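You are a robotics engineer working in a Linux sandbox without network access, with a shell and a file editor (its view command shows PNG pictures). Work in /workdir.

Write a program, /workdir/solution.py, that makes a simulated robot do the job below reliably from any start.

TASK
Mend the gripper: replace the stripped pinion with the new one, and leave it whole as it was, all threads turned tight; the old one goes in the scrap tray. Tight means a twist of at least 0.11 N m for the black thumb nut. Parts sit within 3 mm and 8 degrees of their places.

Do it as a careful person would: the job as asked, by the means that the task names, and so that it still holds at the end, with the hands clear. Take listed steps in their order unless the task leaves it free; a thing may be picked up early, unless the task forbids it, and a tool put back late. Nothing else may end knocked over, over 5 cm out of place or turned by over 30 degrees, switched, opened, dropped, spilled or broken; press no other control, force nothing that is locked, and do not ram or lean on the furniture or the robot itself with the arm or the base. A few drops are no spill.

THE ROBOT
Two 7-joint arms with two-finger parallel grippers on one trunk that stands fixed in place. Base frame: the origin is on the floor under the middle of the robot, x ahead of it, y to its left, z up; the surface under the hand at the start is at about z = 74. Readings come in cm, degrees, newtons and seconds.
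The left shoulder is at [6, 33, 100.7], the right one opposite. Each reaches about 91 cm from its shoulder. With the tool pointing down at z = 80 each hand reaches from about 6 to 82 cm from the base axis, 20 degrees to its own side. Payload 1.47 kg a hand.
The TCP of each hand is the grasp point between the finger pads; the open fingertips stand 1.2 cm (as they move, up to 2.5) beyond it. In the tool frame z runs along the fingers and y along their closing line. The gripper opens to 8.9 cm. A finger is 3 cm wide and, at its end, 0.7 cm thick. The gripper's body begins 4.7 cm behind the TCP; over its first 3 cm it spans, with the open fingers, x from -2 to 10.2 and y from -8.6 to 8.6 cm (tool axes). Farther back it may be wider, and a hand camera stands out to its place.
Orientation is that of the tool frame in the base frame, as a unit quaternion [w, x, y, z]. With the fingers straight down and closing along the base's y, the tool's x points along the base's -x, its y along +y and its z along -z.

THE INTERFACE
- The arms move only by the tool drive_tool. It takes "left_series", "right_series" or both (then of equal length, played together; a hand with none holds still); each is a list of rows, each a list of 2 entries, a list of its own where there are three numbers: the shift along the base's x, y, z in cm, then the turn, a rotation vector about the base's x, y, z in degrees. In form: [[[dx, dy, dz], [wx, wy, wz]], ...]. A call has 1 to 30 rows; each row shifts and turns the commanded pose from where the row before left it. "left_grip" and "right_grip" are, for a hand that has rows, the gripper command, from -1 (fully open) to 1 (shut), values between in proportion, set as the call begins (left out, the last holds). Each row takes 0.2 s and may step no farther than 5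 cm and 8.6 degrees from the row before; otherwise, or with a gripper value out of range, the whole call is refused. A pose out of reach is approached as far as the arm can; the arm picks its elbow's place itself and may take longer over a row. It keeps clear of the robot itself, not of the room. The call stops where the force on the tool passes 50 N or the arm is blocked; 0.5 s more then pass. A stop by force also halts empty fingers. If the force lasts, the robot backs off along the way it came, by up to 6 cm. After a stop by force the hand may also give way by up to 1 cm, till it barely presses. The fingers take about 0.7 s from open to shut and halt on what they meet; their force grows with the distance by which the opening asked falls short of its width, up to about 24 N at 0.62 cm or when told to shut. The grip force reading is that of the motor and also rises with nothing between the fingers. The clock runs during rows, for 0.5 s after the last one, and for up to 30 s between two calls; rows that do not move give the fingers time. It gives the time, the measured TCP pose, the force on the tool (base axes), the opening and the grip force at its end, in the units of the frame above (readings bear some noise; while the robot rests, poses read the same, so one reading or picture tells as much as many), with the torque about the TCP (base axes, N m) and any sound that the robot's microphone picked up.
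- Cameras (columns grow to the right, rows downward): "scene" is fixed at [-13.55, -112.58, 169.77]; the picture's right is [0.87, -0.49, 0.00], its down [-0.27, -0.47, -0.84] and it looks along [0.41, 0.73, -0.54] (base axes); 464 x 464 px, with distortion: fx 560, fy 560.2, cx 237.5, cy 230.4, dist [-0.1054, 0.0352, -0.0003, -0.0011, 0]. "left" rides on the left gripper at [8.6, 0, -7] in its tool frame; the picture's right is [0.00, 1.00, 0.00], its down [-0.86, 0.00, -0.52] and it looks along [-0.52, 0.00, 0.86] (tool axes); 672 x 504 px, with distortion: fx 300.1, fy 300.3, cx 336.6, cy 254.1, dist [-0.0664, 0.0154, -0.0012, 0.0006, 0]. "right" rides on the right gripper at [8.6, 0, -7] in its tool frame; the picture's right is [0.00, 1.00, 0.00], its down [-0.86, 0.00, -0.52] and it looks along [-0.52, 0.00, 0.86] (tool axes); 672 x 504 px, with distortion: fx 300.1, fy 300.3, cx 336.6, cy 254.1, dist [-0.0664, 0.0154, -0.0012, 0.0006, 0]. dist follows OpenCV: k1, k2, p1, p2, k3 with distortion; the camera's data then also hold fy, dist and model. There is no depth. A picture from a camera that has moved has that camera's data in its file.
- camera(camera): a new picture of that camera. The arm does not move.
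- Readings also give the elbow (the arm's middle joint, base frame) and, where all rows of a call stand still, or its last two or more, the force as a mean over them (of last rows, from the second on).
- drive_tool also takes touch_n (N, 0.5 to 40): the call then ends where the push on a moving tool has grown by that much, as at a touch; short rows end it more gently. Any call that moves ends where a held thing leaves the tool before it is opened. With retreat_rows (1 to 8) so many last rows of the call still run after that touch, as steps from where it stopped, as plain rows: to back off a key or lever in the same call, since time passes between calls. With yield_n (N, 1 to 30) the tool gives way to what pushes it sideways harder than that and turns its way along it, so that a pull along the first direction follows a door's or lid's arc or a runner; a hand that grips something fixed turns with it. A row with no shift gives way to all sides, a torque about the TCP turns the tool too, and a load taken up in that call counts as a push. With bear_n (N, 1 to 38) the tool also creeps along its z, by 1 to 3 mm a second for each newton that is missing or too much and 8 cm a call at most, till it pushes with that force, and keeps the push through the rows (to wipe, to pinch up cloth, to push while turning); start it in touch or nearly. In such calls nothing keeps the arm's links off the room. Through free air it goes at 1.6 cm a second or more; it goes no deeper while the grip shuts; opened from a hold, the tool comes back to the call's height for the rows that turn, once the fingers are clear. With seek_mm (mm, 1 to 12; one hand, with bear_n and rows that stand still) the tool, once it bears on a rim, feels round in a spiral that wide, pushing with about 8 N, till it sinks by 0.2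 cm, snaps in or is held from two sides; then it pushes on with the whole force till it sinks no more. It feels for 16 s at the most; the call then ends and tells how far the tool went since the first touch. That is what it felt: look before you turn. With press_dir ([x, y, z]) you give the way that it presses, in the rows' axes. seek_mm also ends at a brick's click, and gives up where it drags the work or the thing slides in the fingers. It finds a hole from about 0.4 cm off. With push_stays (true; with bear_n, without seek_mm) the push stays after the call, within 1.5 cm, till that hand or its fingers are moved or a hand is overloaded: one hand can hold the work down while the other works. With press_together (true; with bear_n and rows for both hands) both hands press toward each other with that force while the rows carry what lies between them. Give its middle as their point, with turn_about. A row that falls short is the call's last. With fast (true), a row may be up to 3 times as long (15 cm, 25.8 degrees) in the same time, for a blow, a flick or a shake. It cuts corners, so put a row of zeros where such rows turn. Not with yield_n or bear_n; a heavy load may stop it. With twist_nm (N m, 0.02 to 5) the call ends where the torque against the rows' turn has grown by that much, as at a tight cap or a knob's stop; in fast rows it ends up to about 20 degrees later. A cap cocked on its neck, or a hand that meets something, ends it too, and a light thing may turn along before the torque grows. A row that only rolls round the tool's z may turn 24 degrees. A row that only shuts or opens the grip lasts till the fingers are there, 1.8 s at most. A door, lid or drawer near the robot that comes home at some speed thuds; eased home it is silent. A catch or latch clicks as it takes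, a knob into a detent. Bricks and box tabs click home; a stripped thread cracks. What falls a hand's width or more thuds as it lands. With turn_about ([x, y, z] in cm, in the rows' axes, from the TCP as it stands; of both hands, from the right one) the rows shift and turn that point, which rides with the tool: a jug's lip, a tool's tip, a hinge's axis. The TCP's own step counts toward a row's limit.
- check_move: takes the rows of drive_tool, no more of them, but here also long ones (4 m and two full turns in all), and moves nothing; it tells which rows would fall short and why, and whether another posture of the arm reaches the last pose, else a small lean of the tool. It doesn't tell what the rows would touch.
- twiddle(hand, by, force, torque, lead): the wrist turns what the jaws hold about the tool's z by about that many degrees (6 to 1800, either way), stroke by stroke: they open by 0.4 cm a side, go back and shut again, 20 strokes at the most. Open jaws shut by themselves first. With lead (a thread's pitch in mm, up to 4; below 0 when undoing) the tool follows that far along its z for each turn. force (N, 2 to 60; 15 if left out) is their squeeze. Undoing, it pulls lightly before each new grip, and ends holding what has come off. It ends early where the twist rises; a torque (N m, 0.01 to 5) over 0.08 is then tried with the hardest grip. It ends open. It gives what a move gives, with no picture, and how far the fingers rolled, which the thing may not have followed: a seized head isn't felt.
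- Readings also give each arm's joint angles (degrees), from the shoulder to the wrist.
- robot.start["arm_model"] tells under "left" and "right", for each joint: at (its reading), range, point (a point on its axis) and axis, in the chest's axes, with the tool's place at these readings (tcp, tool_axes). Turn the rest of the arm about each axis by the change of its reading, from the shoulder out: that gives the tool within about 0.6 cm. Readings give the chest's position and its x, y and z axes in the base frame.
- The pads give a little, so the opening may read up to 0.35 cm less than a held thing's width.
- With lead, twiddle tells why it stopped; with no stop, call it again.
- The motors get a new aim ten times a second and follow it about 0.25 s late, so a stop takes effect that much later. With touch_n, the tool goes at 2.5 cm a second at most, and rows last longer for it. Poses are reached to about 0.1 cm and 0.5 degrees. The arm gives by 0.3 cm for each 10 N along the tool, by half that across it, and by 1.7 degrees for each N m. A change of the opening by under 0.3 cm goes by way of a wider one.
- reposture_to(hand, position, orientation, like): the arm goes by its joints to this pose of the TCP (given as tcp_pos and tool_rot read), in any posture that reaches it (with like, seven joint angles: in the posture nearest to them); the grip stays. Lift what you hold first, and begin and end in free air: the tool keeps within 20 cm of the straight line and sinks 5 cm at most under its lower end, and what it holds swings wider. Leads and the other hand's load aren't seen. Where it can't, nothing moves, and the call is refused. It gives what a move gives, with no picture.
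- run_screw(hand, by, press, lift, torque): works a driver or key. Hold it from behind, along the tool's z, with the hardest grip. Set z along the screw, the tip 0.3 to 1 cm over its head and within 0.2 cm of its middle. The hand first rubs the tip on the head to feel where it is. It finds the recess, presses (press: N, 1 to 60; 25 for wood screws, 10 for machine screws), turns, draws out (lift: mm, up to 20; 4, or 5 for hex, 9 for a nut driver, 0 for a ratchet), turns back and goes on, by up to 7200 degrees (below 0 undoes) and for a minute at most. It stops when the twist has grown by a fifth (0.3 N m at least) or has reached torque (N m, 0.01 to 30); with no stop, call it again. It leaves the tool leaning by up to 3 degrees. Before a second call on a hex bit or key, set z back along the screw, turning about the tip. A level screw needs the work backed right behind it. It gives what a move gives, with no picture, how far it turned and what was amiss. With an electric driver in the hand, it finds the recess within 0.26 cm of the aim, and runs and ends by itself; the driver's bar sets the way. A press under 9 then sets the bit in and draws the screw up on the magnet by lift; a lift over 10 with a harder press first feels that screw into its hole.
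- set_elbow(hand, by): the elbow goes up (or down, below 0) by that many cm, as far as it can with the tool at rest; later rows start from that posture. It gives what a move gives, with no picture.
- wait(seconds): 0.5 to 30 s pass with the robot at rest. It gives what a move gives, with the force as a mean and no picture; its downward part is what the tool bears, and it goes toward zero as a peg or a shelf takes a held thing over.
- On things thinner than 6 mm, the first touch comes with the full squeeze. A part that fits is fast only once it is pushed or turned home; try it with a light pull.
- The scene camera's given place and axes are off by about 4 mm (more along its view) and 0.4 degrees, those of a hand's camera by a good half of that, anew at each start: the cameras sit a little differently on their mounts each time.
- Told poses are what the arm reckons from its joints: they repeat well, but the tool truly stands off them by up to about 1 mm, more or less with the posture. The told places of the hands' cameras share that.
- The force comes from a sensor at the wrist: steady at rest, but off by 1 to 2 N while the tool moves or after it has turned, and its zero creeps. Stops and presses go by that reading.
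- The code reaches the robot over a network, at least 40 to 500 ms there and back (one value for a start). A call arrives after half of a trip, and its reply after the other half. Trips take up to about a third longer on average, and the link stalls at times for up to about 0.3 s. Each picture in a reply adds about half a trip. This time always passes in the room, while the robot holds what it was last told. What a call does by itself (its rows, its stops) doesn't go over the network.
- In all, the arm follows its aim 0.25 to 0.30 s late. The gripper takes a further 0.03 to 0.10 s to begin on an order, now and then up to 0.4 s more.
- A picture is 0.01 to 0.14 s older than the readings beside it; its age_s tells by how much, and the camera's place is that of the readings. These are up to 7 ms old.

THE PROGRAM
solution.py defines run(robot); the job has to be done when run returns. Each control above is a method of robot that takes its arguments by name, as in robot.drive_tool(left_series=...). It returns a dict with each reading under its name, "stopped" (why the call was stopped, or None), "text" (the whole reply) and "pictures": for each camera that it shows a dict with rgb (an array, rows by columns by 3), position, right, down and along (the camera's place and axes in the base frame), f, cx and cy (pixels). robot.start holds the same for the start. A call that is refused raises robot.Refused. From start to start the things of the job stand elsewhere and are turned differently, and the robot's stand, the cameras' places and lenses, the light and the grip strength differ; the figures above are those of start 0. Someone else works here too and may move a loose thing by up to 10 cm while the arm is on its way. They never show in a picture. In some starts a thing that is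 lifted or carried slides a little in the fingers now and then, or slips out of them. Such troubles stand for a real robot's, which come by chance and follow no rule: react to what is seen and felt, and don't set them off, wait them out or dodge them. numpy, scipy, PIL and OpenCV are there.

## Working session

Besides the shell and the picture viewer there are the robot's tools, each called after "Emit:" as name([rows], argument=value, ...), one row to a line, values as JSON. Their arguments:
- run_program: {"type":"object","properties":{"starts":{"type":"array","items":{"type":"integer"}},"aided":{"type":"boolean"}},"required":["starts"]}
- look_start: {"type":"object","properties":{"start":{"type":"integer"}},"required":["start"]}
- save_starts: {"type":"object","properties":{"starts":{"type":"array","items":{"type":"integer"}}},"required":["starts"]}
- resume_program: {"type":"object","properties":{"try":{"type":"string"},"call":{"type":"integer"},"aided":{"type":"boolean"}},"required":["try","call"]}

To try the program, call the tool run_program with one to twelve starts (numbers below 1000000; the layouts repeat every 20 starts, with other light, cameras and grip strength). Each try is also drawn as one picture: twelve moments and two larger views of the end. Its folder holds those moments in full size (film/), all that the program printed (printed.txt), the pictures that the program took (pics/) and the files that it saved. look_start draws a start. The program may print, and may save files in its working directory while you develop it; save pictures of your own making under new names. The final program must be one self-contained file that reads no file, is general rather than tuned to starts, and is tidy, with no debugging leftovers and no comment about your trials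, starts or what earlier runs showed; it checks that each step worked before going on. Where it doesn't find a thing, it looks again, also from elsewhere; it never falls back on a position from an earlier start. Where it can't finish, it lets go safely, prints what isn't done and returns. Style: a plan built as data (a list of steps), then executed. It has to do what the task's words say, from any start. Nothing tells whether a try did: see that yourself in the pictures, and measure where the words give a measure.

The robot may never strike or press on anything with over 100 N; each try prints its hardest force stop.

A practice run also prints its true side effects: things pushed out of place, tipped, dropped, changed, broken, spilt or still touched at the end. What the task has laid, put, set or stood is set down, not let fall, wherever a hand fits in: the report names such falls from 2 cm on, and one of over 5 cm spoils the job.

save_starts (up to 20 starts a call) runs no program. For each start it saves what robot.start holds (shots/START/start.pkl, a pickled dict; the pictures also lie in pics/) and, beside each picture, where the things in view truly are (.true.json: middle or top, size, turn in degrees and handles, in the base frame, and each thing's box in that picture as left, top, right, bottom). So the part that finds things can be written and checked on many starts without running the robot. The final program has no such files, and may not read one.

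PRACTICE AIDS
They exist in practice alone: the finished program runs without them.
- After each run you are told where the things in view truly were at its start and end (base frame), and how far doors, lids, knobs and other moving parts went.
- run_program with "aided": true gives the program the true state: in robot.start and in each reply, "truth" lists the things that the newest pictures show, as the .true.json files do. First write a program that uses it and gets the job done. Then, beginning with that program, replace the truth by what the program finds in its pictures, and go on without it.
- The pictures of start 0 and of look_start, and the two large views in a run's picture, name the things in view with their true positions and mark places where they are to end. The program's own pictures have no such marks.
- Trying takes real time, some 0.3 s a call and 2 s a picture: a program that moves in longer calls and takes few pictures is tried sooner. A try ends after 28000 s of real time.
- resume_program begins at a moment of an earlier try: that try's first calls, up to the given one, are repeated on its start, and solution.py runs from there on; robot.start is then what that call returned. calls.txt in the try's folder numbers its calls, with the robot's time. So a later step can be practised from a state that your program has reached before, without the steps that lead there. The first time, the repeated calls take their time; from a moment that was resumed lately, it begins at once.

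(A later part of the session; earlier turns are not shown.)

```bash
cd /workdir && cat src/d_arm.py src/e_bench.py
```

```text
# ---------------------------------------------------------------- the arms

DOWN = pose(pitch=180)  # the tool's pose at yaw 0: fingers down, camera toward the robot
OUTWARD, ACROSS = 270, 180  # times the side: yaws with the camera on the arm's own side, or on the far side
REACH = 71.0


class Trouble(Exception):
    """A step did not go as planned."""


def tool_pose(coordinates):
    return pose(coordinates[:3], *coordinates[3:]) @ DOWN


class Arm:
    """An arm. `aim` follows its commanded pose as x, y, z, yaw (unwrapped along the wrist's range), pitch, roll."""

    def __init__(self, robot, side):
        self.robot, self.side = robot, side
        self.name = "left" if side > 0 else "right"
        self.shoulder = np.add(robot.start["chest position"], robot.start["arm_model"][self.name]["point"][0])
        self.tool = Thing(self.name + " hand", None)
        self.mount = Thing(self.name + " camera", None, np.eye(4))
        self.load = None
        self.read(robot.start)
        self.aim = self.measured.copy()
        self.camera = inverse(self.tool.pose) @ View(robot.start["pictures"][self.name]).told

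    def read(self, reply):
        w, x, y, z = reply[self.name + "_tool_rot"]
        T = pose(reply[self.name + "_tcp_pos"])
        T[:3, :3] = Rotation.from_quat([x, y, z, w]).as_matrix()
        self.tool.local = T
        self.measured = self.coordinates(T, reply[self.name + "_joint angles"][6])
        self.gap = float(np.clip(reply[self.name + "_finger_gap"], 0, FULL_GAP))
        self.twist = reply[self.name + "_torque"][2]
        self.stop = reply.get("stopped") or ""
        self.heard = " ".join(line for line in reply["text"].splitlines() if line.startswith("heard"))

    def middle_yaw(self, at):
        """The yaw at which the wrist is in the middle of its range."""
        return np.degrees(np.arctan2(at[1] - self.shoulder[1], at[0] - self.shoulder[0])) + 180 * self.side

    def coordinates(self, T, wrist=0.0):
        yaw, pitch, roll = Rotation.from_matrix((T @ DOWN)[:3, :3]).as_euler("ZYX", degrees=True)
        near = self.middle_yaw(T[:3, 3]) + self.side * wrist
        return np.r_[T[:3, 3], near + wrap(yaw - near), pitch, roll]

    def reaches(self, T):
        at = T[:3, 3]
        return length((at - self.shoulder)[:2]) < REACH and abs(self.coordinates(T)[3] - self.middle_yaw(at)) < 172

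    def drive(self, rows, gap=None, **options):
        """Play the rows. Gives False if they ended at the touch or twist asked for."""
        options[self.name + "_series"] = np.reshape(rows, (-1, 2, 3)).astype(float).tolist()
        if gap is not None:
            options[self.name + "_grip"] = float(np.clip(1 - 2 * gap / FULL_GAP, -1, 1))
        try:
            self.read(self.robot.drive_tool(**options))
        except self.robot.Refused as refusal:
            raise Trouble(f"a move was refused: {refusal}") from refusal
        unasked = self.stop and ("asked" not in self.stop or "other arm" in self.stop)
        if unasked or (self.load and self.gap < 0.4):
            self.aim = self.measured.copy()
            raise Trouble(self.stop or f"the {self.load.name} has left the hand")
        return not self.stop

    def move(self, *goals, pace=3.0, touch=None):
        """Go through the poses at `pace` cm a row. Gives False if a push of `touch` N ended it."""
        way = [self.aim]
        for goal in goals:
            step = self.coordinates(goal) - way[-1]
            count = int(max(length(step[:3]) / pace, np.abs(step[3:]).sum() / 8.3)) + 1
            way += [way[-1] + step * min(k + 1, count) / count for k in range(count + 1)]
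        for first in range(0, len(way) - 1, 30):
            leg = np.array(way[first:first + 31])
            poses = [tool_pose(c) for c in leg]
            rows = [np.r_[(B - A)[:3, 3], turn_between(A, B)] for A, B in zip(poses, poses[1:])]
            if not self.drive(rows, **({"touch_n": touch} if touch else {})):
                line = np.vstack([np.linspace(a, b, 20) for a, b in zip(leg, leg[1:])])
                self.aim = line[np.argmin(length(line[:, :3] - self.measured[:3]))]
                return False
            self.aim = leg[-1]
        miss = self.measured - self.aim
        if length(miss[:3]) > 1 or length(miss[3:]) > 5:
            self.aim = self.measured.copy()
            raise Trouble(f"the {self.name} arm fell short of its goal")
        if not touch:
            self.aim = self.aim + 0.4 * miss
        return True

    def shift(self, by, **options):
        return self.move(pose(by) @ tool_pose(self.aim), **options)

    def grip(self, gap):
        self.drive(np.zeros(6), gap)

    def roll(self, angle, gap=None, to=None, pace=23.5, **options):
        """Set the gap, step to the point `to`, then roll about the fingers (counter-clockwise from above)."""
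        start = tool_pose(self.aim)
        count = int(abs(angle) / pace) + 1
        step = ZERO if to is None else to - self.aim[:3]
        rows = [np.zeros(6)] * (gap is not None) + [np.r_[step, ZERO]] * (to is not None)
        rows += [np.r_[ZERO, -start[:3, 2] * angle / count]] * count
        if not self.drive(rows, gap, **options):
            self.aim = self.measured.copy()
            return False
        self.aim = self.coordinates(pose(step) @ start @ pose(yaw=-angle))
        self.aim[3] = self.measured[3] + wrap(self.aim[3] - self.measured[3])
        return True

    def wiggle(self, radius, swing, press=3.0):
        """Go once round a small circle, swinging the yaw to and fro, while pressing lightly."""
        a = np.linspace(0, 2 * np.pi, 9)
        ring = np.c_[radius * np.cos(a), radius * np.sin(a), np.zeros((9, 3)), swing * np.sin(2 * a)]
        self.drive(np.diff(np.vstack([np.zeros(6), ring, np.zeros(6)]), axis=0), bear_n=press)
        self.aim[2] = self.measured[2] - 0.02 * press


# ---------------------------------------------------------------- the things on the bench

ON_MAT = [0.4, 0.4, 0.04, 0.25, 0.25, 4]  # leeway of something that stands on the mat
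SEEN = 0.5  # the share of its edges that must show for a thing to count as seen

# Per kind of part: its colour and the height at which that shows; the width gripped, the opening
# before, the fingertips' height on it and the yaws it may be gripped at; the turn after which it
# looks the same; its leeway when mounted; the pitch and roll at which it can come to rest.
ALL_ROUND = range(0, 360, 15)
KINDS = {
    "body": dict(shape=body_shape, colour="teal", middle=4.5, period=180),
    "tray": dict(shape=tray_shape, colour="red", middle=1.8, period=180),
    "rack": dict(shape=rack_shape, play=[0.04, 0.3, 0.01, 0.2, 1.5, 0.7]),
    "finger": dict(shape=finger_shape, colour="orange", middle=1.0, width=1.79, opening=4.0, grip=2.15,
                   yaws=[OUTWARD], period=360, play=[0.1, 0.3, 0.15, 1, 2, 1],
                   rests=[(0, 0), (0, 90), (0, -90), (0, -100), (-90, 0), (110, 0)]),
    "nut": dict(shape=nut_shape, colour="black", middle=0.6, width=1.5, opening=3.0, grip=0.2,
                yaws=ALL_ROUND, period=0, play=[0.02, 0.02, 0.3, 0.5, 0.5, 0], rests=[(0, 0), (90, 0)]),
    "cover": dict(shape=cover_shape, colour="outline", middle=0.3, width=4.0, opening=5.4, grip=0.55,
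                  yaws=[0, 180], period=180, play=[0.02, 0.02, 0.15, 0.3, 0.3, 0.2], rests=[(0, 0), (0, 180)]),
    "pinion": dict(shape=pinion_shape, colour="brass", middle=0.8, width=1.5, opening=3.0, grip=1.25,
                   yaws=ALL_ROUND, period=0, play=[0.03, 0.03, 0.15, 0.3, 0.3, 0],
                   rests=[(0, 0), (115, 0), (180, 0)]),
}


class Part(Thing):
    """A thing of one of the KINDS. `seat` is its place on the body; `lost` says that it must be looked for."""

    rests = [(0, 0)]

    def __init__(self, name, kind, seat=None, parent=None, **changes):
        self.__dict__.update(KINDS[kind], **changes)
        super().__init__(name, self.shape(), np.eye(4) if seat is None else seat.copy(), parent)
        self.kind, self.seat, self.lost = kind, seat, parent is None

    @property
    def offset(self):
        """How far a mounted part is from its seat, in the seat's axes."""
        return (inverse(self.seat) @ self.local)[:3, 3]


def end(side):
    return pose(yaw=90 - 90 * side)


class Bench:
    """What is known about the things on the bench, and the looks that keep it up to date."""

    def __init__(self, robot):
        self.robot = robot
        self.arms = {side: Arm(robot, side) for side in (1, -1)}
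        self.body = body = Part("gripper body", "body")
        self.tray = Part("scrap tray", "tray")
        self.cover = Part("cover", "cover", pose(UP * DECK), body)
        self.old_pinion = Part("stripped pinion", "pinion", pose(UP * FLOOR), body, colour="beige")
        self.new_pinion = Part("new pinion", "pinion", pose(UP * FLOOR))
        self.racks, self.nuts, self.fingers = (
            {side: Part(f"{arm.name} {kind}", kind, end(side) @ pose(at), body) for side, arm in self.arms.items()}
            for kind, at in (("rack", [*POST, FLOOR]), ("nut", [*STUD, COVER_TOP]), ("finger", [0, POST[1], 5.48])))
        self.parts = [body, self.tray, self.cover, self.old_pinion, self.new_pinion,
                      *self.racks.values(), *self.nuts.values(), *self.fingers.values()]
        self.leaflet = Thing("leaflet", leaflet_shape(), pose([100, 0, 0]))
        self.mat_z = 74.8  # a first guess, replaced by touching the mat
        between = (self.arms[1].tool.at + self.arms[-1].tool.at) / 2
        self.mat_points = grid(12, 1.5) + [between[0] + 5, between[1], self.mat_z]
        self.bare = np.zeros(CELLS.shape[:2], bool)
        self.near_mat = np.ones(CELLS.shape[:2], bool)

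    @property
    def scene(self):
        """The things whose places are known, except those in a hand."""
        return [part for part in self.parts if not part.lost and
                (part.parent is None or (part.parent is self.body and not self.body.lost))]

    def mounted(self, part):
        return part.parent is self.body

    def view(self, arm, picture):
        view = View(picture, arm.mount)
        arm.tool.local = view.told @ inverse(arm.camera)
        view.blockers = [Thing("hand", hand_shape(other.gap, other is not arm), other.tool.pose)
                         for other in self.arms.values()]
        return view

    def look(self, arm):
        view = self.view(arm, self.robot.camera(camera=arm.name)["pictures"][arm.name])
        if arm.load:
            self.sight_load(view, arm)
            view.blockers.append(Thing("load", arm.load.shape, arm.load.pose))
        return view

    def sight_load(self, view, arm):
        """See whether the held part has slid or swivelled between the pads."""
        part, tool = arm.load, arm.tool.pose
        pivot = tool @ pose(carry(part.local, UP * (part.grip + 0.5)))
        poses = [pivot @ pose(pitch=angle) @ inverse(pivot) @ part.pose for angle in range(-20, 21, 4)]
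        guesses = view.blurred(1.5).sweep(part, poses, grid(1.2, 0.1, (tool[:3, 0], tool[:3, 2])))
        T, support = best_fit([view], part, guesses[:2], [0.1, 0.1, 0.1, 2, 2, 0.5], ())
        if support > max(view.support(part) + 0.15, SEEN):
            part.put(T, arm.tool)

    def sight(self, view, part):
        """Measure anew a part that is about where it was. Gives whether it is there."""
        if self.mounted(part):
            loose = np.array(part.play[:3]) > 0.12
            start = self.body.pose @ part.seat
            way = start[:3, np.argmax(part.play[:3])]
            poses = [start @ pose(part.offset * loose)]
            shifts, leeway = grid(0.8, 0.04, [way]), part.play
        else:
            start = level(part.pose) if tilt_of(part.pose) < 4 else part.pose
            if abs(start[2, 3] - self.mat_z) < 0.25:
                start[2, 3] = self.mat_z
            poses = [start @ pose(yaw=yaw) for yaw in (range(-6, 7, 2) if part.period else [0])]
            shifts, leeway = grid(1.0, 0.1), ON_MAT
        guesses = view.blurred(1.2).sweep(part, poses, shifts, self.scene)
        T, support = best_fit([view], part, [*guesses[:1], poses[len(poses) // 2]], leeway, self.scene)
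        if support > SEEN:
            part.put(T, part.parent)
        return support > SEEN

    def confirm(self, view, *parts):
        for part in parts:
            if not self.sight(view, part):
                part.lost = part.kind != "rack"
                raise Trouble(f"the {part.name} is not where it was")

    def identify(self, views, part):
        """Look for a lost part in the views: by its colour first, then by its shape. Gives whether it is found."""
        votes, seen = chart(views, part.colour, self.mat_z + part.middle, self.mat_points, self.scene)
        marked = (votes > 0.45 * seen) & (votes > min(len(views), 2) - 0.7) & self.near_mat
        radius = length(np.ptp(part.shape.corners, axis=0)) / 2
        best = (None, SEEN)
        for middle, *_ in sorted(patches(marked, radius / 2), key=lambda patch: -patch[4])[:3]:
            middle[2] = self.mat_z
            near = [view for view in views if view.sees(middle[None] + UP * part.middle, self.scene)[0]]
            near = sorted(near, key=lambda view: length(view.pose[:3, 3] - middle))[:2]
            if not near:
                continue
            step = 0.1 + 0.03 * radius
            poses = self.resting_poses(part, middle, np.degrees(3 * step / radius))
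            guesses = near[0].blurred(8 * step).sweep(part, poses, grid(0.6 * radius + 0.2, step), self.scene)
            fits = [best_fit([view], part, guesses[:4], [0.3, 0.3, 0.3, 0.5, 0.5, 5], self.scene) for view in near]
            support = np.mean([fit[1] for fit in fits])
            if support > best[1]:
                best = (fits[0][0], support)
        if best[0] is not None:
            part.put(best[0])
            part.lost = False
        return not part.lost

    def resting_poses(self, part, middle, yaw_step):
        poses = []
        for pitch, roll in part.rests:
            lying = pose(pitch=pitch, roll=roll)
            corners = carry(lying, part.shape.corners)
            lying = pose(-np.r_[(corners.min(axis=0) + corners.max(axis=0))[:2] / 2, corners[:, 2].min()]) @ lying
            period = part.period or (360 if pitch % 180 else 1)
            poses += [pose(middle, yaw) @ lying for yaw in np.arange(-period / 2, period / 2, yaw_step)]
        return poses

    def map_mat(self, views):
        """Find the mat's outline and where it is bare."""
        votes, seen = chart(views, "mat", self.mat_z, grid(12, 1.5) + self.body.at, self.scene)
        plain = votes > 0.65 * seen
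        middle, yaw, width, long, _ = max(patches(plain, 0), key=lambda patch: patch[4])
        mat = pose(middle + UP * self.mat_z, yaw)
        beyond = (np.abs(carry(inverse(mat), CELLS)[..., :2]) - [width / 2, long / 2]).max(axis=2)
        self.bare, self.near_mat = plain & (beyond < 0), beyond < 3
        self.mat_points = CELLS[::5, ::5][self.bare[::5, ::5]] + UP * self.mat_z
        self.leaflet.put(pose([CELLS[beyond < 0][:, 0].max() + 2.5, middle[1], self.mat_z]))

    def update_bare(self, view):
        votes, seen = chart([view], "mat", self.mat_z, self.mat_points, self.scene)
        fresh = cv2.erode(seen, np.ones((5, 5))) * (length((CELLS - view.pose[:3, 3])[..., :2]) < 20) > 0
        self.bare[fresh & (votes < 0.5)] = False
```

```bash
cd /workdir && cat src/f_hands.py
```

```text
# ---------------------------------------------------------------- handling parts

LOOK_HEIGHT = 5.5  # a part is measured from this far above its grasp


class Hands(Bench):
    """Moving about the bench, and taking, laying down and inserting parts."""

    steadier = None  # the arm that holds the body still

    def room(self, arm, poses, gap, without=None):
        """The least distance of the hand and its load, at these poses, from the things on the bench."""
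        points = np.vstack([thing.points for thing in [*self.scene, self.leaflet] if thing is not without])
        shapes = [(hand_shape(gap), np.eye(4))] + ([(arm.load.shape, arm.load.local)] if arm.load else [])
        return min(shape.distance(carry(inverse(T @ local), points)) for T in poses for shape, local in shapes)

    def travel(self, arm, goal):
        """Go up, across and down to the goal, no higher than the things in between call for."""
        start, finish = arm.aim.copy(), arm.coordinates(goal)
        lowest = max(start[2], finish[2], (self.mat_z + 19) * self.body.lost)
        for height in lowest + np.arange(12):
            start[2] = finish[2] = height
            way = [tool_pose(c) for c in np.linspace(start, finish, 25)]
            if height > self.mat_z + 18 or self.room(arm, way, arm.gap) > 0.7:
                break
        corners = [T for T, z in ((way[0], arm.aim[2]), (way[-1], goal[2, 3])) if height > z + 0.3]
        arm.move(*corners, goal, pace=2.5 if arm.load else 3.5)

    def withdraw(self, arm):
        """Take an arm out of the other one's way."""
        if self.steadier is arm:
            arm.grip(FULL_GAP)
            self.steadier = None
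            arm.shift(-8 * arm.tool.pose[:3, 2], pace=2)
        y = arm.side * max(40, arm.side * self.body.at[1] + 34)
        if arm.side * (y - arm.aim[1]) > 1:
            self.travel(arm, pose([36, y, self.mat_z + 25], arm.side * 240) @ DOWN)

    def alone(self, side):
        """The arm of that side, with the bench to itself."""
        if self.steadier:
            self.withdraw(self.steadier)
        self.withdraw(self.arms[-side])
        return self.arms[side]

    def nearer(self, at):
        return min(self.arms, key=lambda side: length(at - self.arms[side].shoulder))

    def steadied(self, side):
        """The arm of that side, with the other hand holding the body by its far end."""
        helper = self.arms[-side]
        if self.steadier is not helper:
            self.alone(-side)
            self.travel(helper, level(self.body.pose) @ end(-side) @ pose([0, 8, 16], OUTWARD) @ DOWN)
            helper.grip(FULL_GAP)
            self.confirm(self.look(helper), self.body)
            tips = level(self.body.pose) @ end(-side) @ pose([0, 2.7, 4.1], OUTWARD, -33) @ DOWN
            helper.move(tips @ pose(UP * -7.5))
            self.steadier = helper
            if not helper.move(tips @ pose(UP * -tip_length(7.2)), pace=0.5, touch=5):
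                raise Trouble("the steadying hand met something")
            helper.grip(0)
            if abs(helper.gap - 7) > 0.4:
                raise Trouble("the steadying hand missed the body")
            helper.shift(UP * -0.2, touch=15)
        return self.arms[side]

    def grasp(self, arm, part, yaw=OUTWARD):
        """The tool pose for gripping the part from above: near the yaw given, but with room for the hand."""
        base = level(part.pose) if tilt_of(part.pose) < 6 else part.pose

        def merit(T):
            room = 0 if self.mounted(part) else min(self.room(arm, [T], part.opening, part), 1.2)
            return 10 * arm.reaches(T) + room - abs(arm.coordinates(T)[3] - arm.side * yaw) / 300

        height = part.grip + tip_length(part.width)
        return max((base @ pose(UP * height, turn) @ DOWN for turn in part.yaws), key=merit)

    def approach(self, arm, part, yaw=OUTWARD):
        """Open the hand above the part and measure it there. Gives the grasp."""
        for _ in range(3):
            before = part.at
            self.travel(arm, raised(self.grasp(arm, part, yaw), LOOK_HEIGHT))
            if abs(arm.gap - part.opening) > 0.2:
                arm.grip(part.opening)
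            view = self.look(arm)
            self.confirm(view, *[self.body] * self.mounted(part), part)
            if length(part.at - before) < 0.7:
                break
        if part is self.new_pinion:
            part.put(part.pose @ pose(yaw=tooth_phase(view, part, self.scene)[0]), part.parent)
        return self.grasp(arm, part, arm.side * arm.aim[3])

    def reach_down(self, arm, part, grasp):
        arm.move(grasp @ pose(UP * -min(part.shape.corners[:, 2].max() + 1, LOOK_HEIGHT)), pace=1.5)
        if not arm.move(grasp, pace=0.4, touch=4) and length(arm.tool.at - grasp[:3, 3]) > 0.3:
            raise Trouble(f"the hand met something on its way to the {part.name}")

    def close_on(self, arm, part):
        arm.grip(0)
        if abs(arm.gap - part.width) > 0.3:
            raise Trouble(f"the grip on the {part.name} failed")

    def hold(self, arm, part):
        """Make the gripped part the hand's load, and measure how it sits between the pads."""
        part.put(level(part.pose) if tilt_of(part.pose) < 6 else part.pose, arm.tool)
        part.local[1, 3] = 0
        T, _ = best_fit([self.look(arm)], part, [part.pose], [0.1, 0.1, 0.02, 0.3, 0.3, 1.5], self.scene)
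        part.put(T, arm.tool)
        arm.load = part

    def take(self, arm, part, yaw=OUTWARD):
        self.reach_down(arm, part, self.approach(arm, part, yaw))
        self.close_on(arm, part)
        self.hold(arm, part)

    def pick_up(self, arm, part, yaw=OUTWARD):
        self.take(arm, part, yaw)
        if not arm.shift(UP * 1.9, pace=0.25, touch=5):
            raise Trouble(f"the {part.name} sticks")

    def release(self, arm, parent=None):
        """Open the hand and leave the load where it is."""
        part, arm.load = arm.load, None
        part.put(part.pose, parent)
        arm.grip(part.opening)

    def rise_and_confirm(self, arm, part):
        arm.shift(UP * LOOK_HEIGHT, pace=1.5)
        self.confirm(self.look(arm), *[self.body] * self.mounted(part), part)

    def set_down(self, arm, place):
        """Lower the load, which hangs above the place, till it stands, and let go."""
        part = arm.load
        goal = place @ inverse(part.local)
        arm.move(raised(goal, arm.aim[2] - goal[2, 3]))
        if arm.move(raised(goal, 0.7), pace=0.5, touch=4):
            arm.move(raised(goal, -0.8), pace=0.1, touch=2)
        if part.at[2] - place[2, 3] > 0.9:
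            raise Trouble(f"something is in the way under the {part.name}")
        self.release(arm)
        part.put(place)
        self.rise_and_confirm(arm, part)

    def parking_place(self, arm):
        """A bare spot on the arm's side of the mat where its load is in nobody's way."""
        part = arm.load
        free = cv2.distanceTransform(self.bare.astype(np.uint8), cv2.DIST_L2, 3) * CELL
        spots = CELLS[::3, ::3][free[::3, ::3] > 2] + UP * self.mat_z
        others = cKDTree(np.vstack([thing.points[:, :2] for thing in [*self.scene, self.leaflet]]))
        blemishes = cKDTree(CELLS[~self.bare & self.near_mat][:, :2])
        wanted = self.body.at + [-11, arm.side * 8, 0]
        in_hand = yaw_of(DOWN @ part.local)
        for spacing in (5, 3.5, 2):
            for spot in spots[np.argsort(length(spots - wanted))]:
                x, y, _ = spot - self.body.at
                if arm.side * y < spacing + 1 or abs(x) < (9.5 if part.kind == "finger" else 5):
                    continue
                for yaw in (OUTWARD, ACROSS):
                    place = pose(spot, arm.side * yaw + in_hand)
                    outline = carry(place, part.shape.samples[::4, :3])[:, :2]
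                    goal = place @ inverse(part.local)
                    if (others.query(outline)[0].min() > spacing and blemishes.query(outline)[0].min() > spacing / 3
                            and arm.reaches(goal) and self.room(arm, [goal], part.opening) > 1):
                        return place
        raise Trouble(f"there is no free spot for the {part.name}")

    def park(self, arm):
        for _ in range(4):
            place = self.parking_place(arm)
            self.travel(arm, raised(place, 3.5) @ inverse(arm.load.local))
            self.update_bare(self.look(arm))
            under = arm.load.shape.hides(UP * 100, carry(inverse(place), CELLS[~self.bare] + UP * (self.mat_z - 1)))
            if under.sum() < 3:
                return self.set_down(arm, place)
        raise Trouble(f"there is no free spot for the {arm.load.name}")

    def height_over_seat(self, part):
        return (inverse(self.body.pose @ part.seat) @ part.pose)[2, 3]

    def insert(self, arm, target, entry, home, swing):
        """Lower the load onto the body till it is less than `home` above its seat.

        `target(view)` gives its pose on the body. It first meets the body at the height `entry`;
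        wherever it comes to a halt, it is wiggled, with `swing` degrees of yaw."""
        part = arm.load

        def above(seat, height):
            return raised(self.body.pose @ seat, height) @ inverse(part.local)

        seat = target(None)
        self.travel(arm, above(seat, entry + 2.5))
        for height in (entry + 0.7, entry + 0.35):
            view = self.look(arm)
            self.confirm(view, self.body)
            seat = target(view) if height > entry + 0.5 else seat
            arm.move(above(seat, self.height_over_seat(part)), above(seat, height), pace=1)
        arm.move(above(seat, -0.3), pace=0.1, touch=2.5)
        radius = 0.06
        for _ in range(10):
            height = self.height_over_seat(part)
            if height < home:
                return
            if radius > 0.3:
                break
            arm.wiggle(radius, swing * min(radius / 0.08, 2))
            radius = 0.06 if self.height_over_seat(part) < height - 0.2 else radius + 0.045
        raise Trouble(f"the {part.name} does not go in")

    def look_round(self, arm, at, height):
        """Four pictures from above a point, a quarter turn apart."""
        reach = at[:2] - arm.shoulder[:2]
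        at = np.r_[arm.shoulder[:2] + reach * min(1, (REACH - 2) / length(reach)), self.mat_z + height]
        way = 1 if arm.aim[3] < arm.middle_yaw(at) else -1
        self.travel(arm, pose(at, arm.middle_yaw(at) - 135 * way) @ DOWN)
        if arm.gap < FULL_GAP - 0.2:
            arm.grip(FULL_GAP)
        views = [self.look(arm)]
        for _ in range(3):
            arm.roll(90 * way)
            views.append(self.look(arm))
        return views

    def find_lost(self):
        """Look for each lost part: from above its last place, then from all over the mat."""
        middle = self.mat_points.mean(axis=0)
        for part in self.parts:
            last = [part.at] if part.at[2] > 0 else []
            for at in last + [middle + [x, y, 0] for x, y in ((0, 0), (0, 20), (0, -20), (-12, 10), (-12, -10))]:
                if part.lost:
                    at[0] = min(at[0], self.leaflet.at[0] - 8)
                    self.identify(self.look_round(self.alone(self.nearer(at)), at, 16), part)
            if part.lost:
                raise Trouble(f"the {part.name} cannot be found")

    def free_hands(self):
        """Bring both hands into free air, with whatever they still hold laid on the mat."""
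        for arm in self.arms.values():
            if arm is self.steadier:
                continue
            part, arm.load = arm.load, None
            if part:
                arm.grip(0)
                if arm.gap > 0.4:
                    arm.load = part
                else:
                    part.put(part.pose)
                    part.lost = True
            if not arm.load:
                arm.grip(max(arm.gap + 0.8, 2.5))
            if arm.aim[2] < self.mat_z + 15:
                arm.shift(UP * (3 if arm.load else LOOK_HEIGHT), pace=0.5, touch=15)
        for arm in self.arms.values():
            if arm.load:
                self.park(self.alone(arm.side))

    def recover(self):
        self.free_hands()
        self.find_lost()
```

```bash
cd /workdir && cat src/g_job.py src/z_debug.py build.py dev.py t3.py t4.py
```

```text
# ---------------------------------------------------------------- the steps of the job

TIGHT = 0.11  # N m, as the task asks
TIGHTEN_TO = 0.155


class Mender(Hands):
    """The steps of the job. Each checks its outcome, raises Trouble if it is amiss, and can be begun again."""

    def find_gripper(self):
        pictures = self.robot.start["pictures"]
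        views = [self.view(arm, pictures[arm.name]) for arm in self.arms.values()]
        if self.body.lost and not self.identify([*views, View(pictures["scene"])], self.body):
            raise Trouble("the gripper does not show in the first pictures")

    def touch_mat(self, arm):
        free = cv2.distanceTransform(self.bare.astype(np.uint8), cv2.DIST_L2, 3) * CELL
        spots = CELLS[::3, ::3][free[::3, ::3] > 3.5] + UP * (self.mat_z + tip_length(1.8))
        for spot in spots[np.argsort(length(spots - self.body.at - [-10, 14 * arm.side, 0]))]:
            goal = pose(spot, arm.side * OUTWARD) @ DOWN
            if self.room(arm, [goal], FULL_GAP) > 1.5:
                break
        else:
            raise Trouble("there is no bare spot on the mat")
        self.travel(arm, raised(goal, 3.5))
        arm.grip(1.8)
        if arm.move(raised(goal, 0.6), pace=0.5, touch=4):
            arm.move(raised(goal, -1.5), pace=0.1, touch=2)
        z = arm.tool.at[2] - tip_length(1.8) - 0.03
        arm.shift(UP * 3.5)
        if abs(z - self.mat_z) > 0.35:
            self.bare[length((CELLS - spot)[..., :2]) < 4] = False
            raise Trouble("the hand came down on something other than the mat")
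        self.mat_z = z

    def calibrate(self, side):
        """Find how the hand's camera really sits, from pictures of the gripper taken from all sides."""
        arm, body = self.alone(side), self.body
        arm.mount.local = np.eye(4)
        views = self.look_round(arm, body.at, 15.7)
        seen = []
        for view in views:
            guesses = view.blurred(2.5).sweep(body, [body.pose @ pose(yaw=yaw) for yaw in (-3, 0, 3)],
                                              grid(1.2, 0.2, np.eye(3)), self.scene)
            seen.append(best_fit([view], body, guesses[:2], [0.3, 0.3, 0.3, 0.5, 0.5, 3], self.scene)[0])
        middle = np.median([T[:3, 3] for T in seen], axis=0)
        body.put(pose([*middle[:2], self.mat_z], np.median([yaw_of(T) for T in seen])))
        arm.move(body.pose @ end(side) @ pose([-2 * side, 8, 14], OUTWARD) @ DOWN)
        views.append(self.look(arm))
        self.map_mat(views)
        for part in (self.tray, self.new_pinion):
            part.lost = True
            self.identify(views, part)
        self.touch_mat(arm)
        body.local[2, 3] = self.mat_z
        shown = [body, self.cover, self.old_pinion, *self.nuts.values(), *self.fingers.values()]
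        free = {arm.mount: [0.3, 0.3, 0.3, 0.4, 0.4, 0.4]}
        refine(views, free, shown, reaches=(12, 10, 8, 6, 5, 4))
        free[body] = [0.1, 0.1, 0.01, 0.2, 0.2, 0.5]
        free.update({finger: [0.1, 0.1, 0.03, 1, 2, 1] for finger in self.fingers.values()})
        refine(views, free, shown, reaches=(4, 3, 3, 2, 2, 1.5, 1.5))
        if min(view.support(body, self.scene) for view in views) < SEEN:
            body.lost = True
            raise Trouble("the pictures of the gripper do not agree")

    def pull_finger(self, side):
        finger = self.fingers[side]
        if self.mounted(finger):
            arm = self.steadied(side)
            self.take(arm, finger)
            if not arm.shift(UP * 1.6, pace=0.12, touch=25):
                self.release(arm, self.body)
                raise Trouble(f"the {finger.name} does not come off")
            self.park(arm)

    def nut_stroke(self, arm, nut):
        """The lowest and highest yaw of a stroke that keeps the hand clear of the other one."""
        far = min(315, abs(arm.middle_yaw(nut.at)) + 172)
        return sorted([arm.side * ACROSS, arm.side * far])

    def nut_grip(self, nut, rise):
        """Where the TCP grips a nut that stands this far up its stud."""
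        return carry(self.body.pose @ nut.seat, UP * (rise + nut.grip + tip_length(nut.width)))

    def reach_nut(self, arm, nut, yaw):
        self.approach(arm, nut)
        arm.move(pose(self.nut_grip(nut, 2.2), arm.side * OUTWARD) @ DOWN)
        self.confirm(self.look(arm), self.body, nut)
        rise = float(np.clip(nut.offset[2], 0, THREAD_LENGTH))
        self.reach_down(arm, nut, pose(self.nut_grip(nut, rise), yaw) @ DOWN)
        return rise

    def undo_nut(self, side):
        nut = self.nuts[side]
        if not self.mounted(nut):
            return
        arm = self.steadied(side)
        low, high = self.nut_stroke(arm, nut)
        rise = self.reach_nut(arm, nut, low)
        while rise < 2 * THREAD_LENGTH:
            rise += THREAD_PITCH * (high - low) / 360
            grip = self.nut_grip(nut, min(rise, THREAD_LENGTH))
            arm.roll(high - arm.aim[3], gap=0)
            if abs(arm.gap - nut.width) > 0.3:
                nut.lost = True
                raise Trouble(f"the {nut.name} is not between the fingers")
            if rise > THREAD_LENGTH + 0.03:
                if arm.shift(UP * 0.7, pace=0.1, touch=4):
                    nut.put(pose(arm.tool.at - UP * (nut.grip + tip_length(nut.width))))
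                    self.hold(arm, nut)
                    arm.shift(UP * 1.0)
                    return self.park(arm)
                arm.move(pose(grip, high) @ DOWN)
            arm.roll(low - arm.aim[3], gap=2.4, to=grip)
        raise Trouble(f"the {nut.name} does not come off")

    def lift_cover(self):
        if self.mounted(self.cover):
            arm = self.alone(-self.nearer(self.new_pinion.at))
            self.pick_up(arm, self.cover, ACROSS)
            self.park(arm)

    def scrap_pinion(self):
        pinion, tray = self.old_pinion, self.tray
        arm = self.alone(self.nearer(tray.at))
        self.pick_up(arm, pinion)
        places = [pose([*tray.at[:2], self.mat_z + 0.4], yaw_of(pinion.pose) + wrap(turn)) for turn in ALL_ROUND]

        def merit(place):
            goal = place @ inverse(pinion.local)
            room = min(self.room(arm, [goal], pinion.opening, tray), 1.5)
            return 10 * arm.reaches(goal) + room - abs(arm.coordinates(goal)[3] - arm.aim[3]) / 300

        place = max(places, key=merit)
        self.travel(arm, raised(place, 7) @ inverse(pinion.local))
        self.confirm(self.look(arm), tray)
        place[:2, 3] = tray.at[:2]
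        self.set_down(arm, place)

    def gauge_racks(self, arm):
        """Measure both racks. Gives how far out from its place each one stands."""
        self.travel(arm, level(self.body.pose) @ pose([0, 0, 12], arm.side * ACROSS) @ DOWN)
        arm.grip(FULL_GAP)
        self.confirm(self.look(arm), self.body, *self.racks.values())
        return {side: rack.offset[1] for side, rack in self.racks.items()}

    def centre_racks(self, tolerance):
        """Slide a rack that is off its place back there, by closing the hand on its post."""
        arm = self.alone(min(self.arms, key=lambda side: length(self.arms[side].tool.at - self.body.at)))
        for _ in range(4):
            offsets = self.gauge_racks(arm)
            side = max(offsets, key=lambda side: abs(offsets[side]))
            if abs(offsets[side]) < tolerance:
                return
            at = carry(self.body.pose @ end(side), [POST[0] + 1.15, POST[1], COVER_TOP + 0.3 + tip_length(1)])
            grasp = pose(at, arm.aim[3]) @ DOWN
            arm.grip(1.6 + 2 * abs(offsets[side]))
            self.reach_down(arm, self.racks[side], grasp)
            arm.grip(1.0)
            arm.grip(1.8)
            arm.shift(UP * 3, pace=1.5)
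        raise Trouble("the racks do not stay in their places")

    def fit_pinion(self):
        pinion = self.new_pinion
        if self.mounted(pinion):
            return
        arm = self.alone(self.nearer(pinion.at))
        self.pick_up(arm, pinion)
        tooth = 360 / TEETH
        yaw = tooth * round((arm.side * OUTWARD + yaw_of(DOWN @ pinion.local)) / tooth)
        mesh = np.degrees(np.mean([rack.offset[1] for rack in self.racks.values()]) / PITCH_RADIUS)
        self.insert(arm, lambda view: pinion.seat @ pose(yaw=yaw + mesh), entry=1.2, home=0.35, swing=6)
        arm.roll(-mesh)
        self.release(arm, self.body)
        self.rise_and_confirm(arm, pinion)
        self.check_seated(pinion)

    def check_seated(self, part):
        if abs(part.offset[2]) > 0.2:
            part.lost = True
            raise Trouble(f"the {part.name} is not down on its seat")

    def fit_cover(self):
        cover = self.cover
        if self.mounted(cover):
            return
        arm = self.alone(1 if cover.at[1] > self.body.at[1] else -1)
        self.pick_up(arm, cover, ACROSS)
        yaw = 180 * round((ACROSS + yaw_of(DOWN @ cover.local)) / 180)
        self.insert(arm, lambda view: cover.seat @ pose(yaw=yaw), entry=1.5, home=0.4, swing=0.6)
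        self.release(arm, self.body)
        self.rise_and_confirm(arm, cover)
        self.check_seated(cover)

    def fit_nut(self, side):
        nut, arm = self.nuts[side], self.steadied(side)
        low, high = self.nut_stroke(arm, Thing("seat", None, nut.seat, self.body))
        if not self.mounted(nut):
            self.pick_up(arm, nut)
            yaw = OUTWARD + yaw_of(DOWN @ nut.local)
            self.insert(arm, lambda view: nut.seat @ pose(yaw=yaw), entry=0.7, home=THREAD_LENGTH + 0.1, swing=0)
            self.release(arm, self.body)
        rise = self.reach_nut(arm, nut, high)
        twists, snug, idle = [], False, arm.twist
        while len(twists) < 3 or (np.median(twists[-3:]) < TIGHTEN_TO and len(twists) < 25):
            if rise < -0.3:
                raise Trouble(f"the {nut.name} does not take its thread")
            if arm.aim[3] < low + 6:
                arm.roll(high - arm.aim[3], gap=2.4, to=self.nut_grip(nut, max(rise, 0) + 0.1))
            start = arm.aim[3]
            fresh = dict(gap=0, to=arm.aim[:3] - 0.1 * UP) if arm.gap > 2 else {}
            if snug:
                arm.roll(-6, pace=3, **fresh)
                twists.append(arm.twist - idle)
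                snug = max(twists[-2:]) > 0.04
                twists = twists if snug else []
            else:
                snug = not arm.roll(low - start, pace=23.5 if rise > 0.08 else 9, twist_nm=0.07, **fresh)
            rise -= THREAD_PITCH * (start - arm.aim[3]) / 360
            if abs(arm.gap - nut.width) > 0.3:
                nut.lost = True
                raise Trouble(f"the {nut.name} is not between the fingers")
        arm.grip(nut.opening)
        nut.local = nut.seat.copy()
        self.rise_and_confirm(arm, nut)
        twist = np.median(sorted(twists)[-3:])
        if twist < TIGHT + 0.02 or nut.offset[2] > 0.2:
            self.undo_nut(side)
            raise Trouble(f"the {nut.name} does not tighten down on the cover")
        print(f"The {nut.name} is tightened to {twist:.2f} N m.")

    def fit_finger(self, side):
        finger, rack = self.fingers[side], self.racks[side]
        if self.mounted(finger):
            return
        arm = self.steadied(side)
        self.pick_up(arm, finger)

        def over_post(view):
            if view:
                self.confirm(view, rack)
            top = carry(inverse(rack.seat) @ rack.local, UP * POST_HEIGHT)
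            return finger.seat @ pose(top * [1, 1, 0])

        self.insert(arm, over_post, entry=1.1, home=0.8, swing=1)
        if "snap" not in arm.heard:
            arm.shift(UP * -(self.height_over_seat(finger) + 0.8), pace=0.1, touch=15)
        if "snap" not in arm.heard:
            if arm.shift(UP * 0.6, pace=0.06, touch=3):
                raise Trouble(f"the {finger.name} does not hold on its post")
            arm.shift(UP * -1.2, pace=0.1, touch=15)
        self.release(arm, self.body)
        self.rise_and_confirm(arm, finger)
        self.check_seated(finger)

    def inspect(self):
        views = self.look_round(self.alone(1), self.body.at, 15.7)
        parts = [self.cover, self.new_pinion, *self.nuts.values(), *self.fingers.values()]
        self.confirm(views[-1], self.body)
        refine(views, {self.body: ON_MAT, **{part: part.play for part in parts}}, [self.body, *parts])
        for part in parts:
            if length(part.offset) > 0.3 or tilt_of(part.local) > 8:
                raise Trouble(f"the {part.name} is off its place")

    def stand_clear(self):
        for arm in sorted(self.arms.values(), key=lambda arm: arm is self.steadier):
            self.withdraw(arm)


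LEFT, RIGHT = 1, -1
ATTEMPTS = 5
PLAN = [
    ("find the gripper", Mender.find_gripper),
    ("calibrate the right camera", Mender.calibrate, RIGHT),
    ("calibrate the left camera", Mender.calibrate, LEFT),
    ("find the tray and the new pinion", Mender.find_lost),
    ("pull off the left finger", Mender.pull_finger, LEFT),
    ("pull off the right finger", Mender.pull_finger, RIGHT),
    ("undo the right nut", Mender.undo_nut, RIGHT),
    ("undo the left nut", Mender.undo_nut, LEFT),
    ("lift off the cover", Mender.lift_cover),
    ("put the stripped pinion in the scrap tray", Mender.scrap_pinion),
    ("centre the racks", Mender.centre_racks, 0.1),
    ("fit the new pinion", Mender.fit_pinion),
    ("fit the cover", Mender.fit_cover),
    ("fit and tighten the left nut", Mender.fit_nut, LEFT),
    ("fit and tighten the right nut", Mender.fit_nut, RIGHT),
    ("check the racks", Mender.centre_racks, 0.15),
    ("press on the right finger", Mender.fit_finger, RIGHT),
    ("press on the left finger", Mender.fit_finger, LEFT),
    ("inspect the gripper", Mender.inspect),
    ("take the hands away", Mender.stand_clear),
]


def attempt(mender, name, action, *arguments):
    """Carry out one step, setting things right and beginning it again if it goes wrong."""
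    for count in range(ATTEMPTS):
        try:
            if count:
                mender.recover()
            action(mender, *arguments)
            return True
        except Trouble as trouble:
            print(f"While trying to {name}: {trouble}")
    return False


def run(robot):
    mender = Mender(robot)
    for number, step in enumerate(PLAN):
        if not attempt(mender, *step):
            print("Not done: " + "; ".join(name for name, *_ in PLAN[number:]) + ".")
            for wind_up in (mender.free_hands, mender.stand_clear):
                try:
                    wind_up()
                except Trouble as trouble:
                    print(f"While letting go: {trouble}")
            return
    print("The gripper is mended and the stripped pinion is in the scrap tray.")


# ======================= DEVELOPMENT HOOKS =======================
import pickle, base64, time, traceback, os, zlib
np.set_printoptions(precision=2, suppress=True, linewidth=200)
_S = dict(calls=0, clock=0, truth={}, mender=None, pic=0, troubles=0, view=None)
_print = print
def P(*a):
    with open('log.txt', 'a') as f: _print(*a, file=f)
def print(*a):
    _print(*a); P('PRINT', *a)
    if str(a[0]).startswith('While trying'):
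        _S['troubles'] += 1
        _dump(f'state_t{_S["calls"]}')
        if _S['troubles'] > OPT.get('max_troubles', 6): raise SystemError('too many troubles')
def _six(T): return np.r_[T[:3, 3], Rotation.from_matrix(T[:3, :3]).as_euler('ZYX', degrees=True)]
class _Robot:
    def __init__(s, r): s.r = r; s.start = r.start; s.Refused = r.Refused; s.note(r.start)
    def note(s, o):
        _S['clock'] = o.get('clock', _S['clock'])
        if o.get('truth'): _S['truth'] = [t for t in o['truth'] if 'centre' in t]
    def camera(s, **k):
        o = s.r.camera(**k); _S['calls'] += 1; s.note(o); p = o['pictures'][k['camera']]
        P(f"#{_S['calls']} camera {k['camera']}")
        m = _S['mender']
        pickle.dump(dict(pic={**{a: b for a, b in p.items() if a != 'rgb'}, 'jpg': cv2.imencode('.png', np.asarray(p['rgb'])[..., ::-1])[1].tobytes()}, hand=k['camera'], state=_state(m), truth=o.get('truth')), open(f"v{_S['calls']:04d}.pkl", 'wb'))
        return o
    def drive_tool(s, **k):
        h = 'left' if 'left_series' in k else 'right'; rows = np.array(k[h + '_series']).reshape(-1, 6)
        try: o = s.r.drive_tool(**k)
        except s.Refused as e: _S['calls'] += 1; P('REFUSED', e, rows); raise
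        _S['calls'] += 1; s.note(o); q = o[h + '_tool_rot']
        e = (Rotation.from_quat([*q[1:], q[0]]) * Rotation.from_quat([0, 1, 0, 0])).as_euler('ZYX', degrees=True)
        ex = ' | '.join(l for l in o['text'].split('\n') if not l.startswith(('left_', 'right_', 'chest', 'clock', 'left joints', 'right joints', 'stops so')))
        P(f"#{_S['calls']} {o['clock']} {h[0]} n{len(rows)} d{rows.sum(0).round(2).tolist()}", {a: round(b, 2) for a, b in k.items() if 'series' not in a}, '->', o[h + '_tcp_pos'], e.round(1).tolist(), 'F', o[h + '_force'], 'Tz', o[h + '_torque'][2], 'g', o[h + '_finger_gap'], o[h + '_grip_force'], 'j7', o[h + '_joint angles'][6], ex.replace('the force on the tool changed by as much as was asked', 'TOUCH')[:170].split('; the commanded')[0])
        return o
    def __getattr__(s, n):
        def f(**k):
            o = getattr(s.r, n)(**k); _S['calls'] += 1; s.note(o); P(f"#{_S['calls']}", n, str(k)[:200], o['text'][-300:].replace('\n', ' | ')); return o
        return f
def _state(m):
    return dict(parts={p.name: (p.local, p.parent and p.parent.name, p.lost, {a: b for a, b in vars(p).items() if a in ('slid', 'mark')}) for p in m.parts},
                arms={s: dict(aim=a.aim, mount=a.mount.local, camera=a.camera, shoulder=a.shoulder, load=a.load and a.load.name, tool=a.tool.local, gap=a.gap) for s, a in m.arms.items()},
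                leaflet=m.leaflet.local, mat_z=m.mat_z, mat_points=m.mat_points, bare=np.packbits(m.bare), near_mat=np.packbits(m.near_mat), steadier=m.steadier and m.steadier.side, step=_S.get('step'), calls=_S['calls'])
def _restore(m, st):
    by = {t.name: t for t in [*m.parts, *[a.tool for a in m.arms.values()]]}
    for n, (l, par, lost, ex) in st['parts'].items(): by[n].local, by[n].parent, by[n].lost = l.copy(), by.get(par), lost; vars(by[n]).update(ex)
    for s, d in st['arms'].items():
        a = m.arms[s]; a.aim, a.mount.local, a.camera, a.load, a.tool.local, a.gap = d['aim'], d['mount'], d['camera'], by.get(d['load']), d['tool'], d['gap']
    m.leaflet.local, m.mat_z, m.mat_points, m.steadier = st['leaflet'], st['mat_z'], st['mat_points'], m.arms.get(st['steadier'])
    m.bare, m.near_mat = (np.unpackbits(st[k])[:m.bare.size].reshape(m.bare.shape) > 0 for k in ('bare', 'near_mat'))
def _dump(n): pickle.dump(_state(_S['mender']), open(n + '.pkl', 'wb'))
_N = dict(body='gripper body', tray='scrap tray', rack='rack', finger='gripper finger', nut='nut', cover='cover')
def _err(part):
    c = [t for t in _S['truth'] if _N.get(part.kind, part.name) in t['name']]
    if not c: return ''
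    k = part.shape.corners; mid = (k.min(0) + k.max(0)) / 2
    if part.kind == 'rack': mid[0] = -.2
    mid = carry(part.pose, mid); t = min(c, key=lambda t: length(mid - t['centre']))
    return f"err {mid - t['centre']} true yaw {t['yaw']} tilt {t['tilt']}"
_bf = best_fit
def best_fit(*a, **k):
    r = _bf(*a, **k); _S.setdefault('sup', []).append(round(float(r[1]), 2)); return r
def _wrap(name, after):
    f = getattr(Mender, name)
    def g(self, *a, **k):
        _S['sup'] = []; t = time.process_time(); r = f(self, *a, **k); P('   ', name, *after(self, r, *a), 'sup', _S['sup'][-8:], f'{time.process_time() - t:.1f}s'); return r
    setattr(Mender, name, g)
_wrap('sight', lambda m, r, v, p: (p.name, r, _six(inverse(p.seat) @ p.local if m.mounted(p) else p.pose), _err(p)))
_wrap('identify', lambda m, r, v, p: (p.name, r, _six(p.pose), _err(p)))
_wrap('sight_load', lambda m, r, v, a: (a.load.name, _six(DOWN @ a.load.local), 'now', round(v.support(a.load), 2), _err(a.load)))
_wrap('hold', lambda m, r, a, p: (p.name, _six(DOWN @ p.local), _err(p)))
_wrap('calibrate', lambda m, r, s: (_six(m.arms[s].mount.local), m.mat_z, _six(m.body.pose), _err(m.body)))
_wrap('inspect', lambda m, r: ([(p.name, p.offset) for p in m.parts if m.mounted(p)],))
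_attempt = attempt
def attempt(mender, name, *a):
    _S['step'] = [s[0] for s in _PLAN].index(name)
    if _S['step'] >= OPT.get('stop', 99): raise SystemError('planned stop')
    P(f"=== STEP {_S['step']} {name} call {_S['calls']} t {_S['clock']}"); _dump(f"state_{_S['step']}")
    return _attempt(mender, name, *a)
_PLAN, _run, _init = list(PLAN), run, Mender.__init__
def _init2(self, robot):
    _S['mender'] = self
    if STATE:
        st = pickle.loads(zlib.decompress(base64.b64decode(STATE)))
        pic = dict(rgb=np.zeros((20, 20, 3)), right=[1, 0, 0], down=[0, 1, 0], along=[0, 0, 1], position=[0, 0, 0], f=1, cx=1, cy=1)
        robot.start = {**robot.r.wait(seconds=0.5), 'arm_model': {h: {'point': [[6, 33 * s, 0]]} for h, s in (('left', 1), ('right', -1))}, 'pictures': dict(left=pic, right=pic)}
        _init(self, robot); _restore(self, st); _S['calls'] = st['calls'] + 1; del PLAN[:st['step']]; _S['step'] = st['step']
        if OPT.get('pre'): exec(OPT['pre'], globals(), dict(m=self))
    else: _init(self, robot)
Mender.__init__ = _init2
def run(robot):
    try: _run(_Robot(robot))
    except Exception: P(traceback.format_exc()); _print(traceback.format_exc()[-600:])
    P('END', _S['clock']); [P('  T', t['name'], t['centre'], t['yaw'], t['tilt']) for t in _S['truth']]
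"""build.py [final] [state=path.pkl] [stop=N] [max_troubles=N] [pre=code] [extra=file]"""
import sys,glob,base64,zlib
src=''.join(open(f).read() for f in sorted(glob.glob('src/[a-y]_*.py')))
if 'final' not in sys.argv:
    o=dict(a.split('=',1) for a in sys.argv[1:]);o={k:int(v) if v.isdigit() else v for k,v in o.items()}
    st=base64.b64encode(zlib.compress(open(o.pop('state'),'rb').read())) if 'state' in o else None
    src+=f'\n\nOPT={o!r}\nSTATE={st!r}\n'+open('src/z_debug.py').read()+(open(o['extra']).read() if 'extra' in o else '')
compile(src,'solution.py','exec');open('solution.py','w').write(src);print(len(src.splitlines()),'lines')
import pickle,glob,json,sys,time,os
for f in sorted(glob.glob('src/[a-y]_*.py')): exec(compile(open(f).read(),f,'exec'))
from mont import mont
np.set_printoptions(precision=2,suppress=True,linewidth=200)
six=lambda T:np.r_[T[:3,3],Rotation.from_matrix(T[:3,:3]).as_euler('ZYX',degrees=True)]
def pic(f): return list(pickle.load(open(f+'.pkl','rb'))['pictures'].values())[0]
def draw(v,things,scene=(),sc=3,pad=15,crop=True):
    im=cv2.resize(np.clip(255*(v.rgb[...,::-1]/255)**.7,0,255).astype(np.uint8),None,fx=sc,fy=sc,interpolation=cv2.INTER_CUBIC);al=[]
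    for t in things:
        _,px,n=v.edges(t,[*things,*scene])
        if not len(px):continue
        off,s=v.match(px,n,1.5);al.append(px)
        for p,o,w in zip(px,off,s): cv2.circle(im,tuple(np.round((p+.5)*sc-.5).astype(int)),1,(0,255,0) if w>.2 and abs(o)<.7 else (0,0,255),-1)
    if not al or not crop: return np.ascontiguousarray(im[::-1,::-1])
    al=np.vstack(al);a=(np.maximum(al.min(0)-pad,0)*sc).astype(int);b=((al.max(0)+pad)*sc).astype(int)
    return np.ascontiguousarray(im[a[1]:b[1],a[0]:b[0]][::-1,::-1])
from dev import *
st=pickle.load(open('shots/8/start.pkl','rb'))
def tool(o,h):
    q=o[h+'_tool_rot'];T=pose(o[h+'_tcp_pos']);T[:3,:3]=Rotation.from_quat([*q[1:],q[0]]).as_matrix();return T
M=inverse(tool(st,'left'))@View(st['pictures']['left']).told
def hv(p,g=8.9,m=None):
    v=View(p,Thing('m',None,m) if m is not None else None);v.blockers=[Thing('h',hand_shape(g,False),v.told@inverse(M))];return v
def truth(s):
    T={}
    for f in glob.glob(f'shots/{s}/pics/*.true.json'):
        for t in json.load(open(f))['things']:
            if 'centre' in t:T[t['name']]=t
    return T
if __name__=='__main__':
  ims=[]
  for s in range(20):
    st=pickle.load(open(f'shots/{s}/start.pkl','rb'));T=truth(s);b=np.array(T['teal gripper body']['centre'])
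    V=[hv(st['pictures'][h]) for h in ('left','right')]+[View(st['pictures']['scene'])]
    t=time.time();mp=grid(12,1.5)+[45,3,74.8]
    vo,se=chart(V,'teal',79.2,mp)
    P=sorted(patches(vo>1.3,4),key=lambda p:-p[4])[:3]
    print(s,round(time.time()-t,2),[((p[0]-b)[:2].round(1).tolist(),np.round(p[1:],1).tolist()) for p in P])
    ims.append(cv2.cvtColor((vo*80).astype(np.uint8),cv2.COLOR_GRAY2BGR))
  m=pickle.load(open('mounts.pkl','rb'))
  for s in (1,5,8,11,16,17):
    T=truth(s);b=np.array(T['teal gripper body']['centre']);mp=grid(13,1.5)+[b[0],b[1],74.8]
    for h in ('left','right'):
        V=[hv(pic(f'runs/008_start{s}/{h}{k}')) for k in range(4)]
        for n,c,z,br in (('teal gripper body','teal',5,3),('scrap tray','red',1.5,1),('new pinion','brass',.8,.7)):
            vo,se=chart(V,c,74.8+z,mp)
            P=sorted(patches((vo>.45*se)&(vo>1.3),br),key=lambda p:-p[4])[:2]
            print(s,h,c,[((p[0]-T[n]['centre'])[:2].round(1).tolist(),np.round(p[1:],1).tolist()) for p in P])
        V=[hv(pic(f'runs/008_start{s}/{h}{k}'),m=m[f'{s}{h}']) for k in range(5)]
        B=Thing('b',body_shape(),pose([b[0],b[1],74.8]));sc=[B]+[Thing('f',finger_shape(),pose(yaw=k)@pose([0,3.4,5.45]),B) for k in (0,180)]
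        pn=Thing('p',pinion_shape(),pose([*T['new pinion']['centre'][:2],74.8],T['new pinion']['yaw']+90));o=[]
        for v in V:
            G=v.blurred(1).sweep(pn,[pn.pose],grid(.6,.08),sc)
            Tp,su=best_fit([v],pn,G,[.2,.2,.03,0,0,0],sc)
            if su>.3: o.append(np.round([su,*tooth_phase(v,Thing('p',pn.shape,Tp),sc)],2).tolist())
        print('   phase',o)
    vo,se=chart(V,'mat',74.8,mp,sc);ims.append(cv2.cvtColor((vo/np.maximum(se,1)*255).astype(np.uint8),cv2.COLOR_GRAY2BGR))
  mont(ims,'v/a.png',7,1)
from dev import *
from t3 import truth
class R: pass
for s in range(20):
    r=R();r.start=pickle.load(open(f'shots/{s}/start.pkl','rb'));m=Mender(r);t=time.time()
    try: m.find_gripper()
    except Trouble as e: print(e)
    print(s,six(m.body.pose)-[*truth(s)['teal gripper body']['centre'][:2],74.8,0,0,0],round(time.time()-t,1),m.arms[1].aim[3:],m.arms[-1].aim[3:])
```

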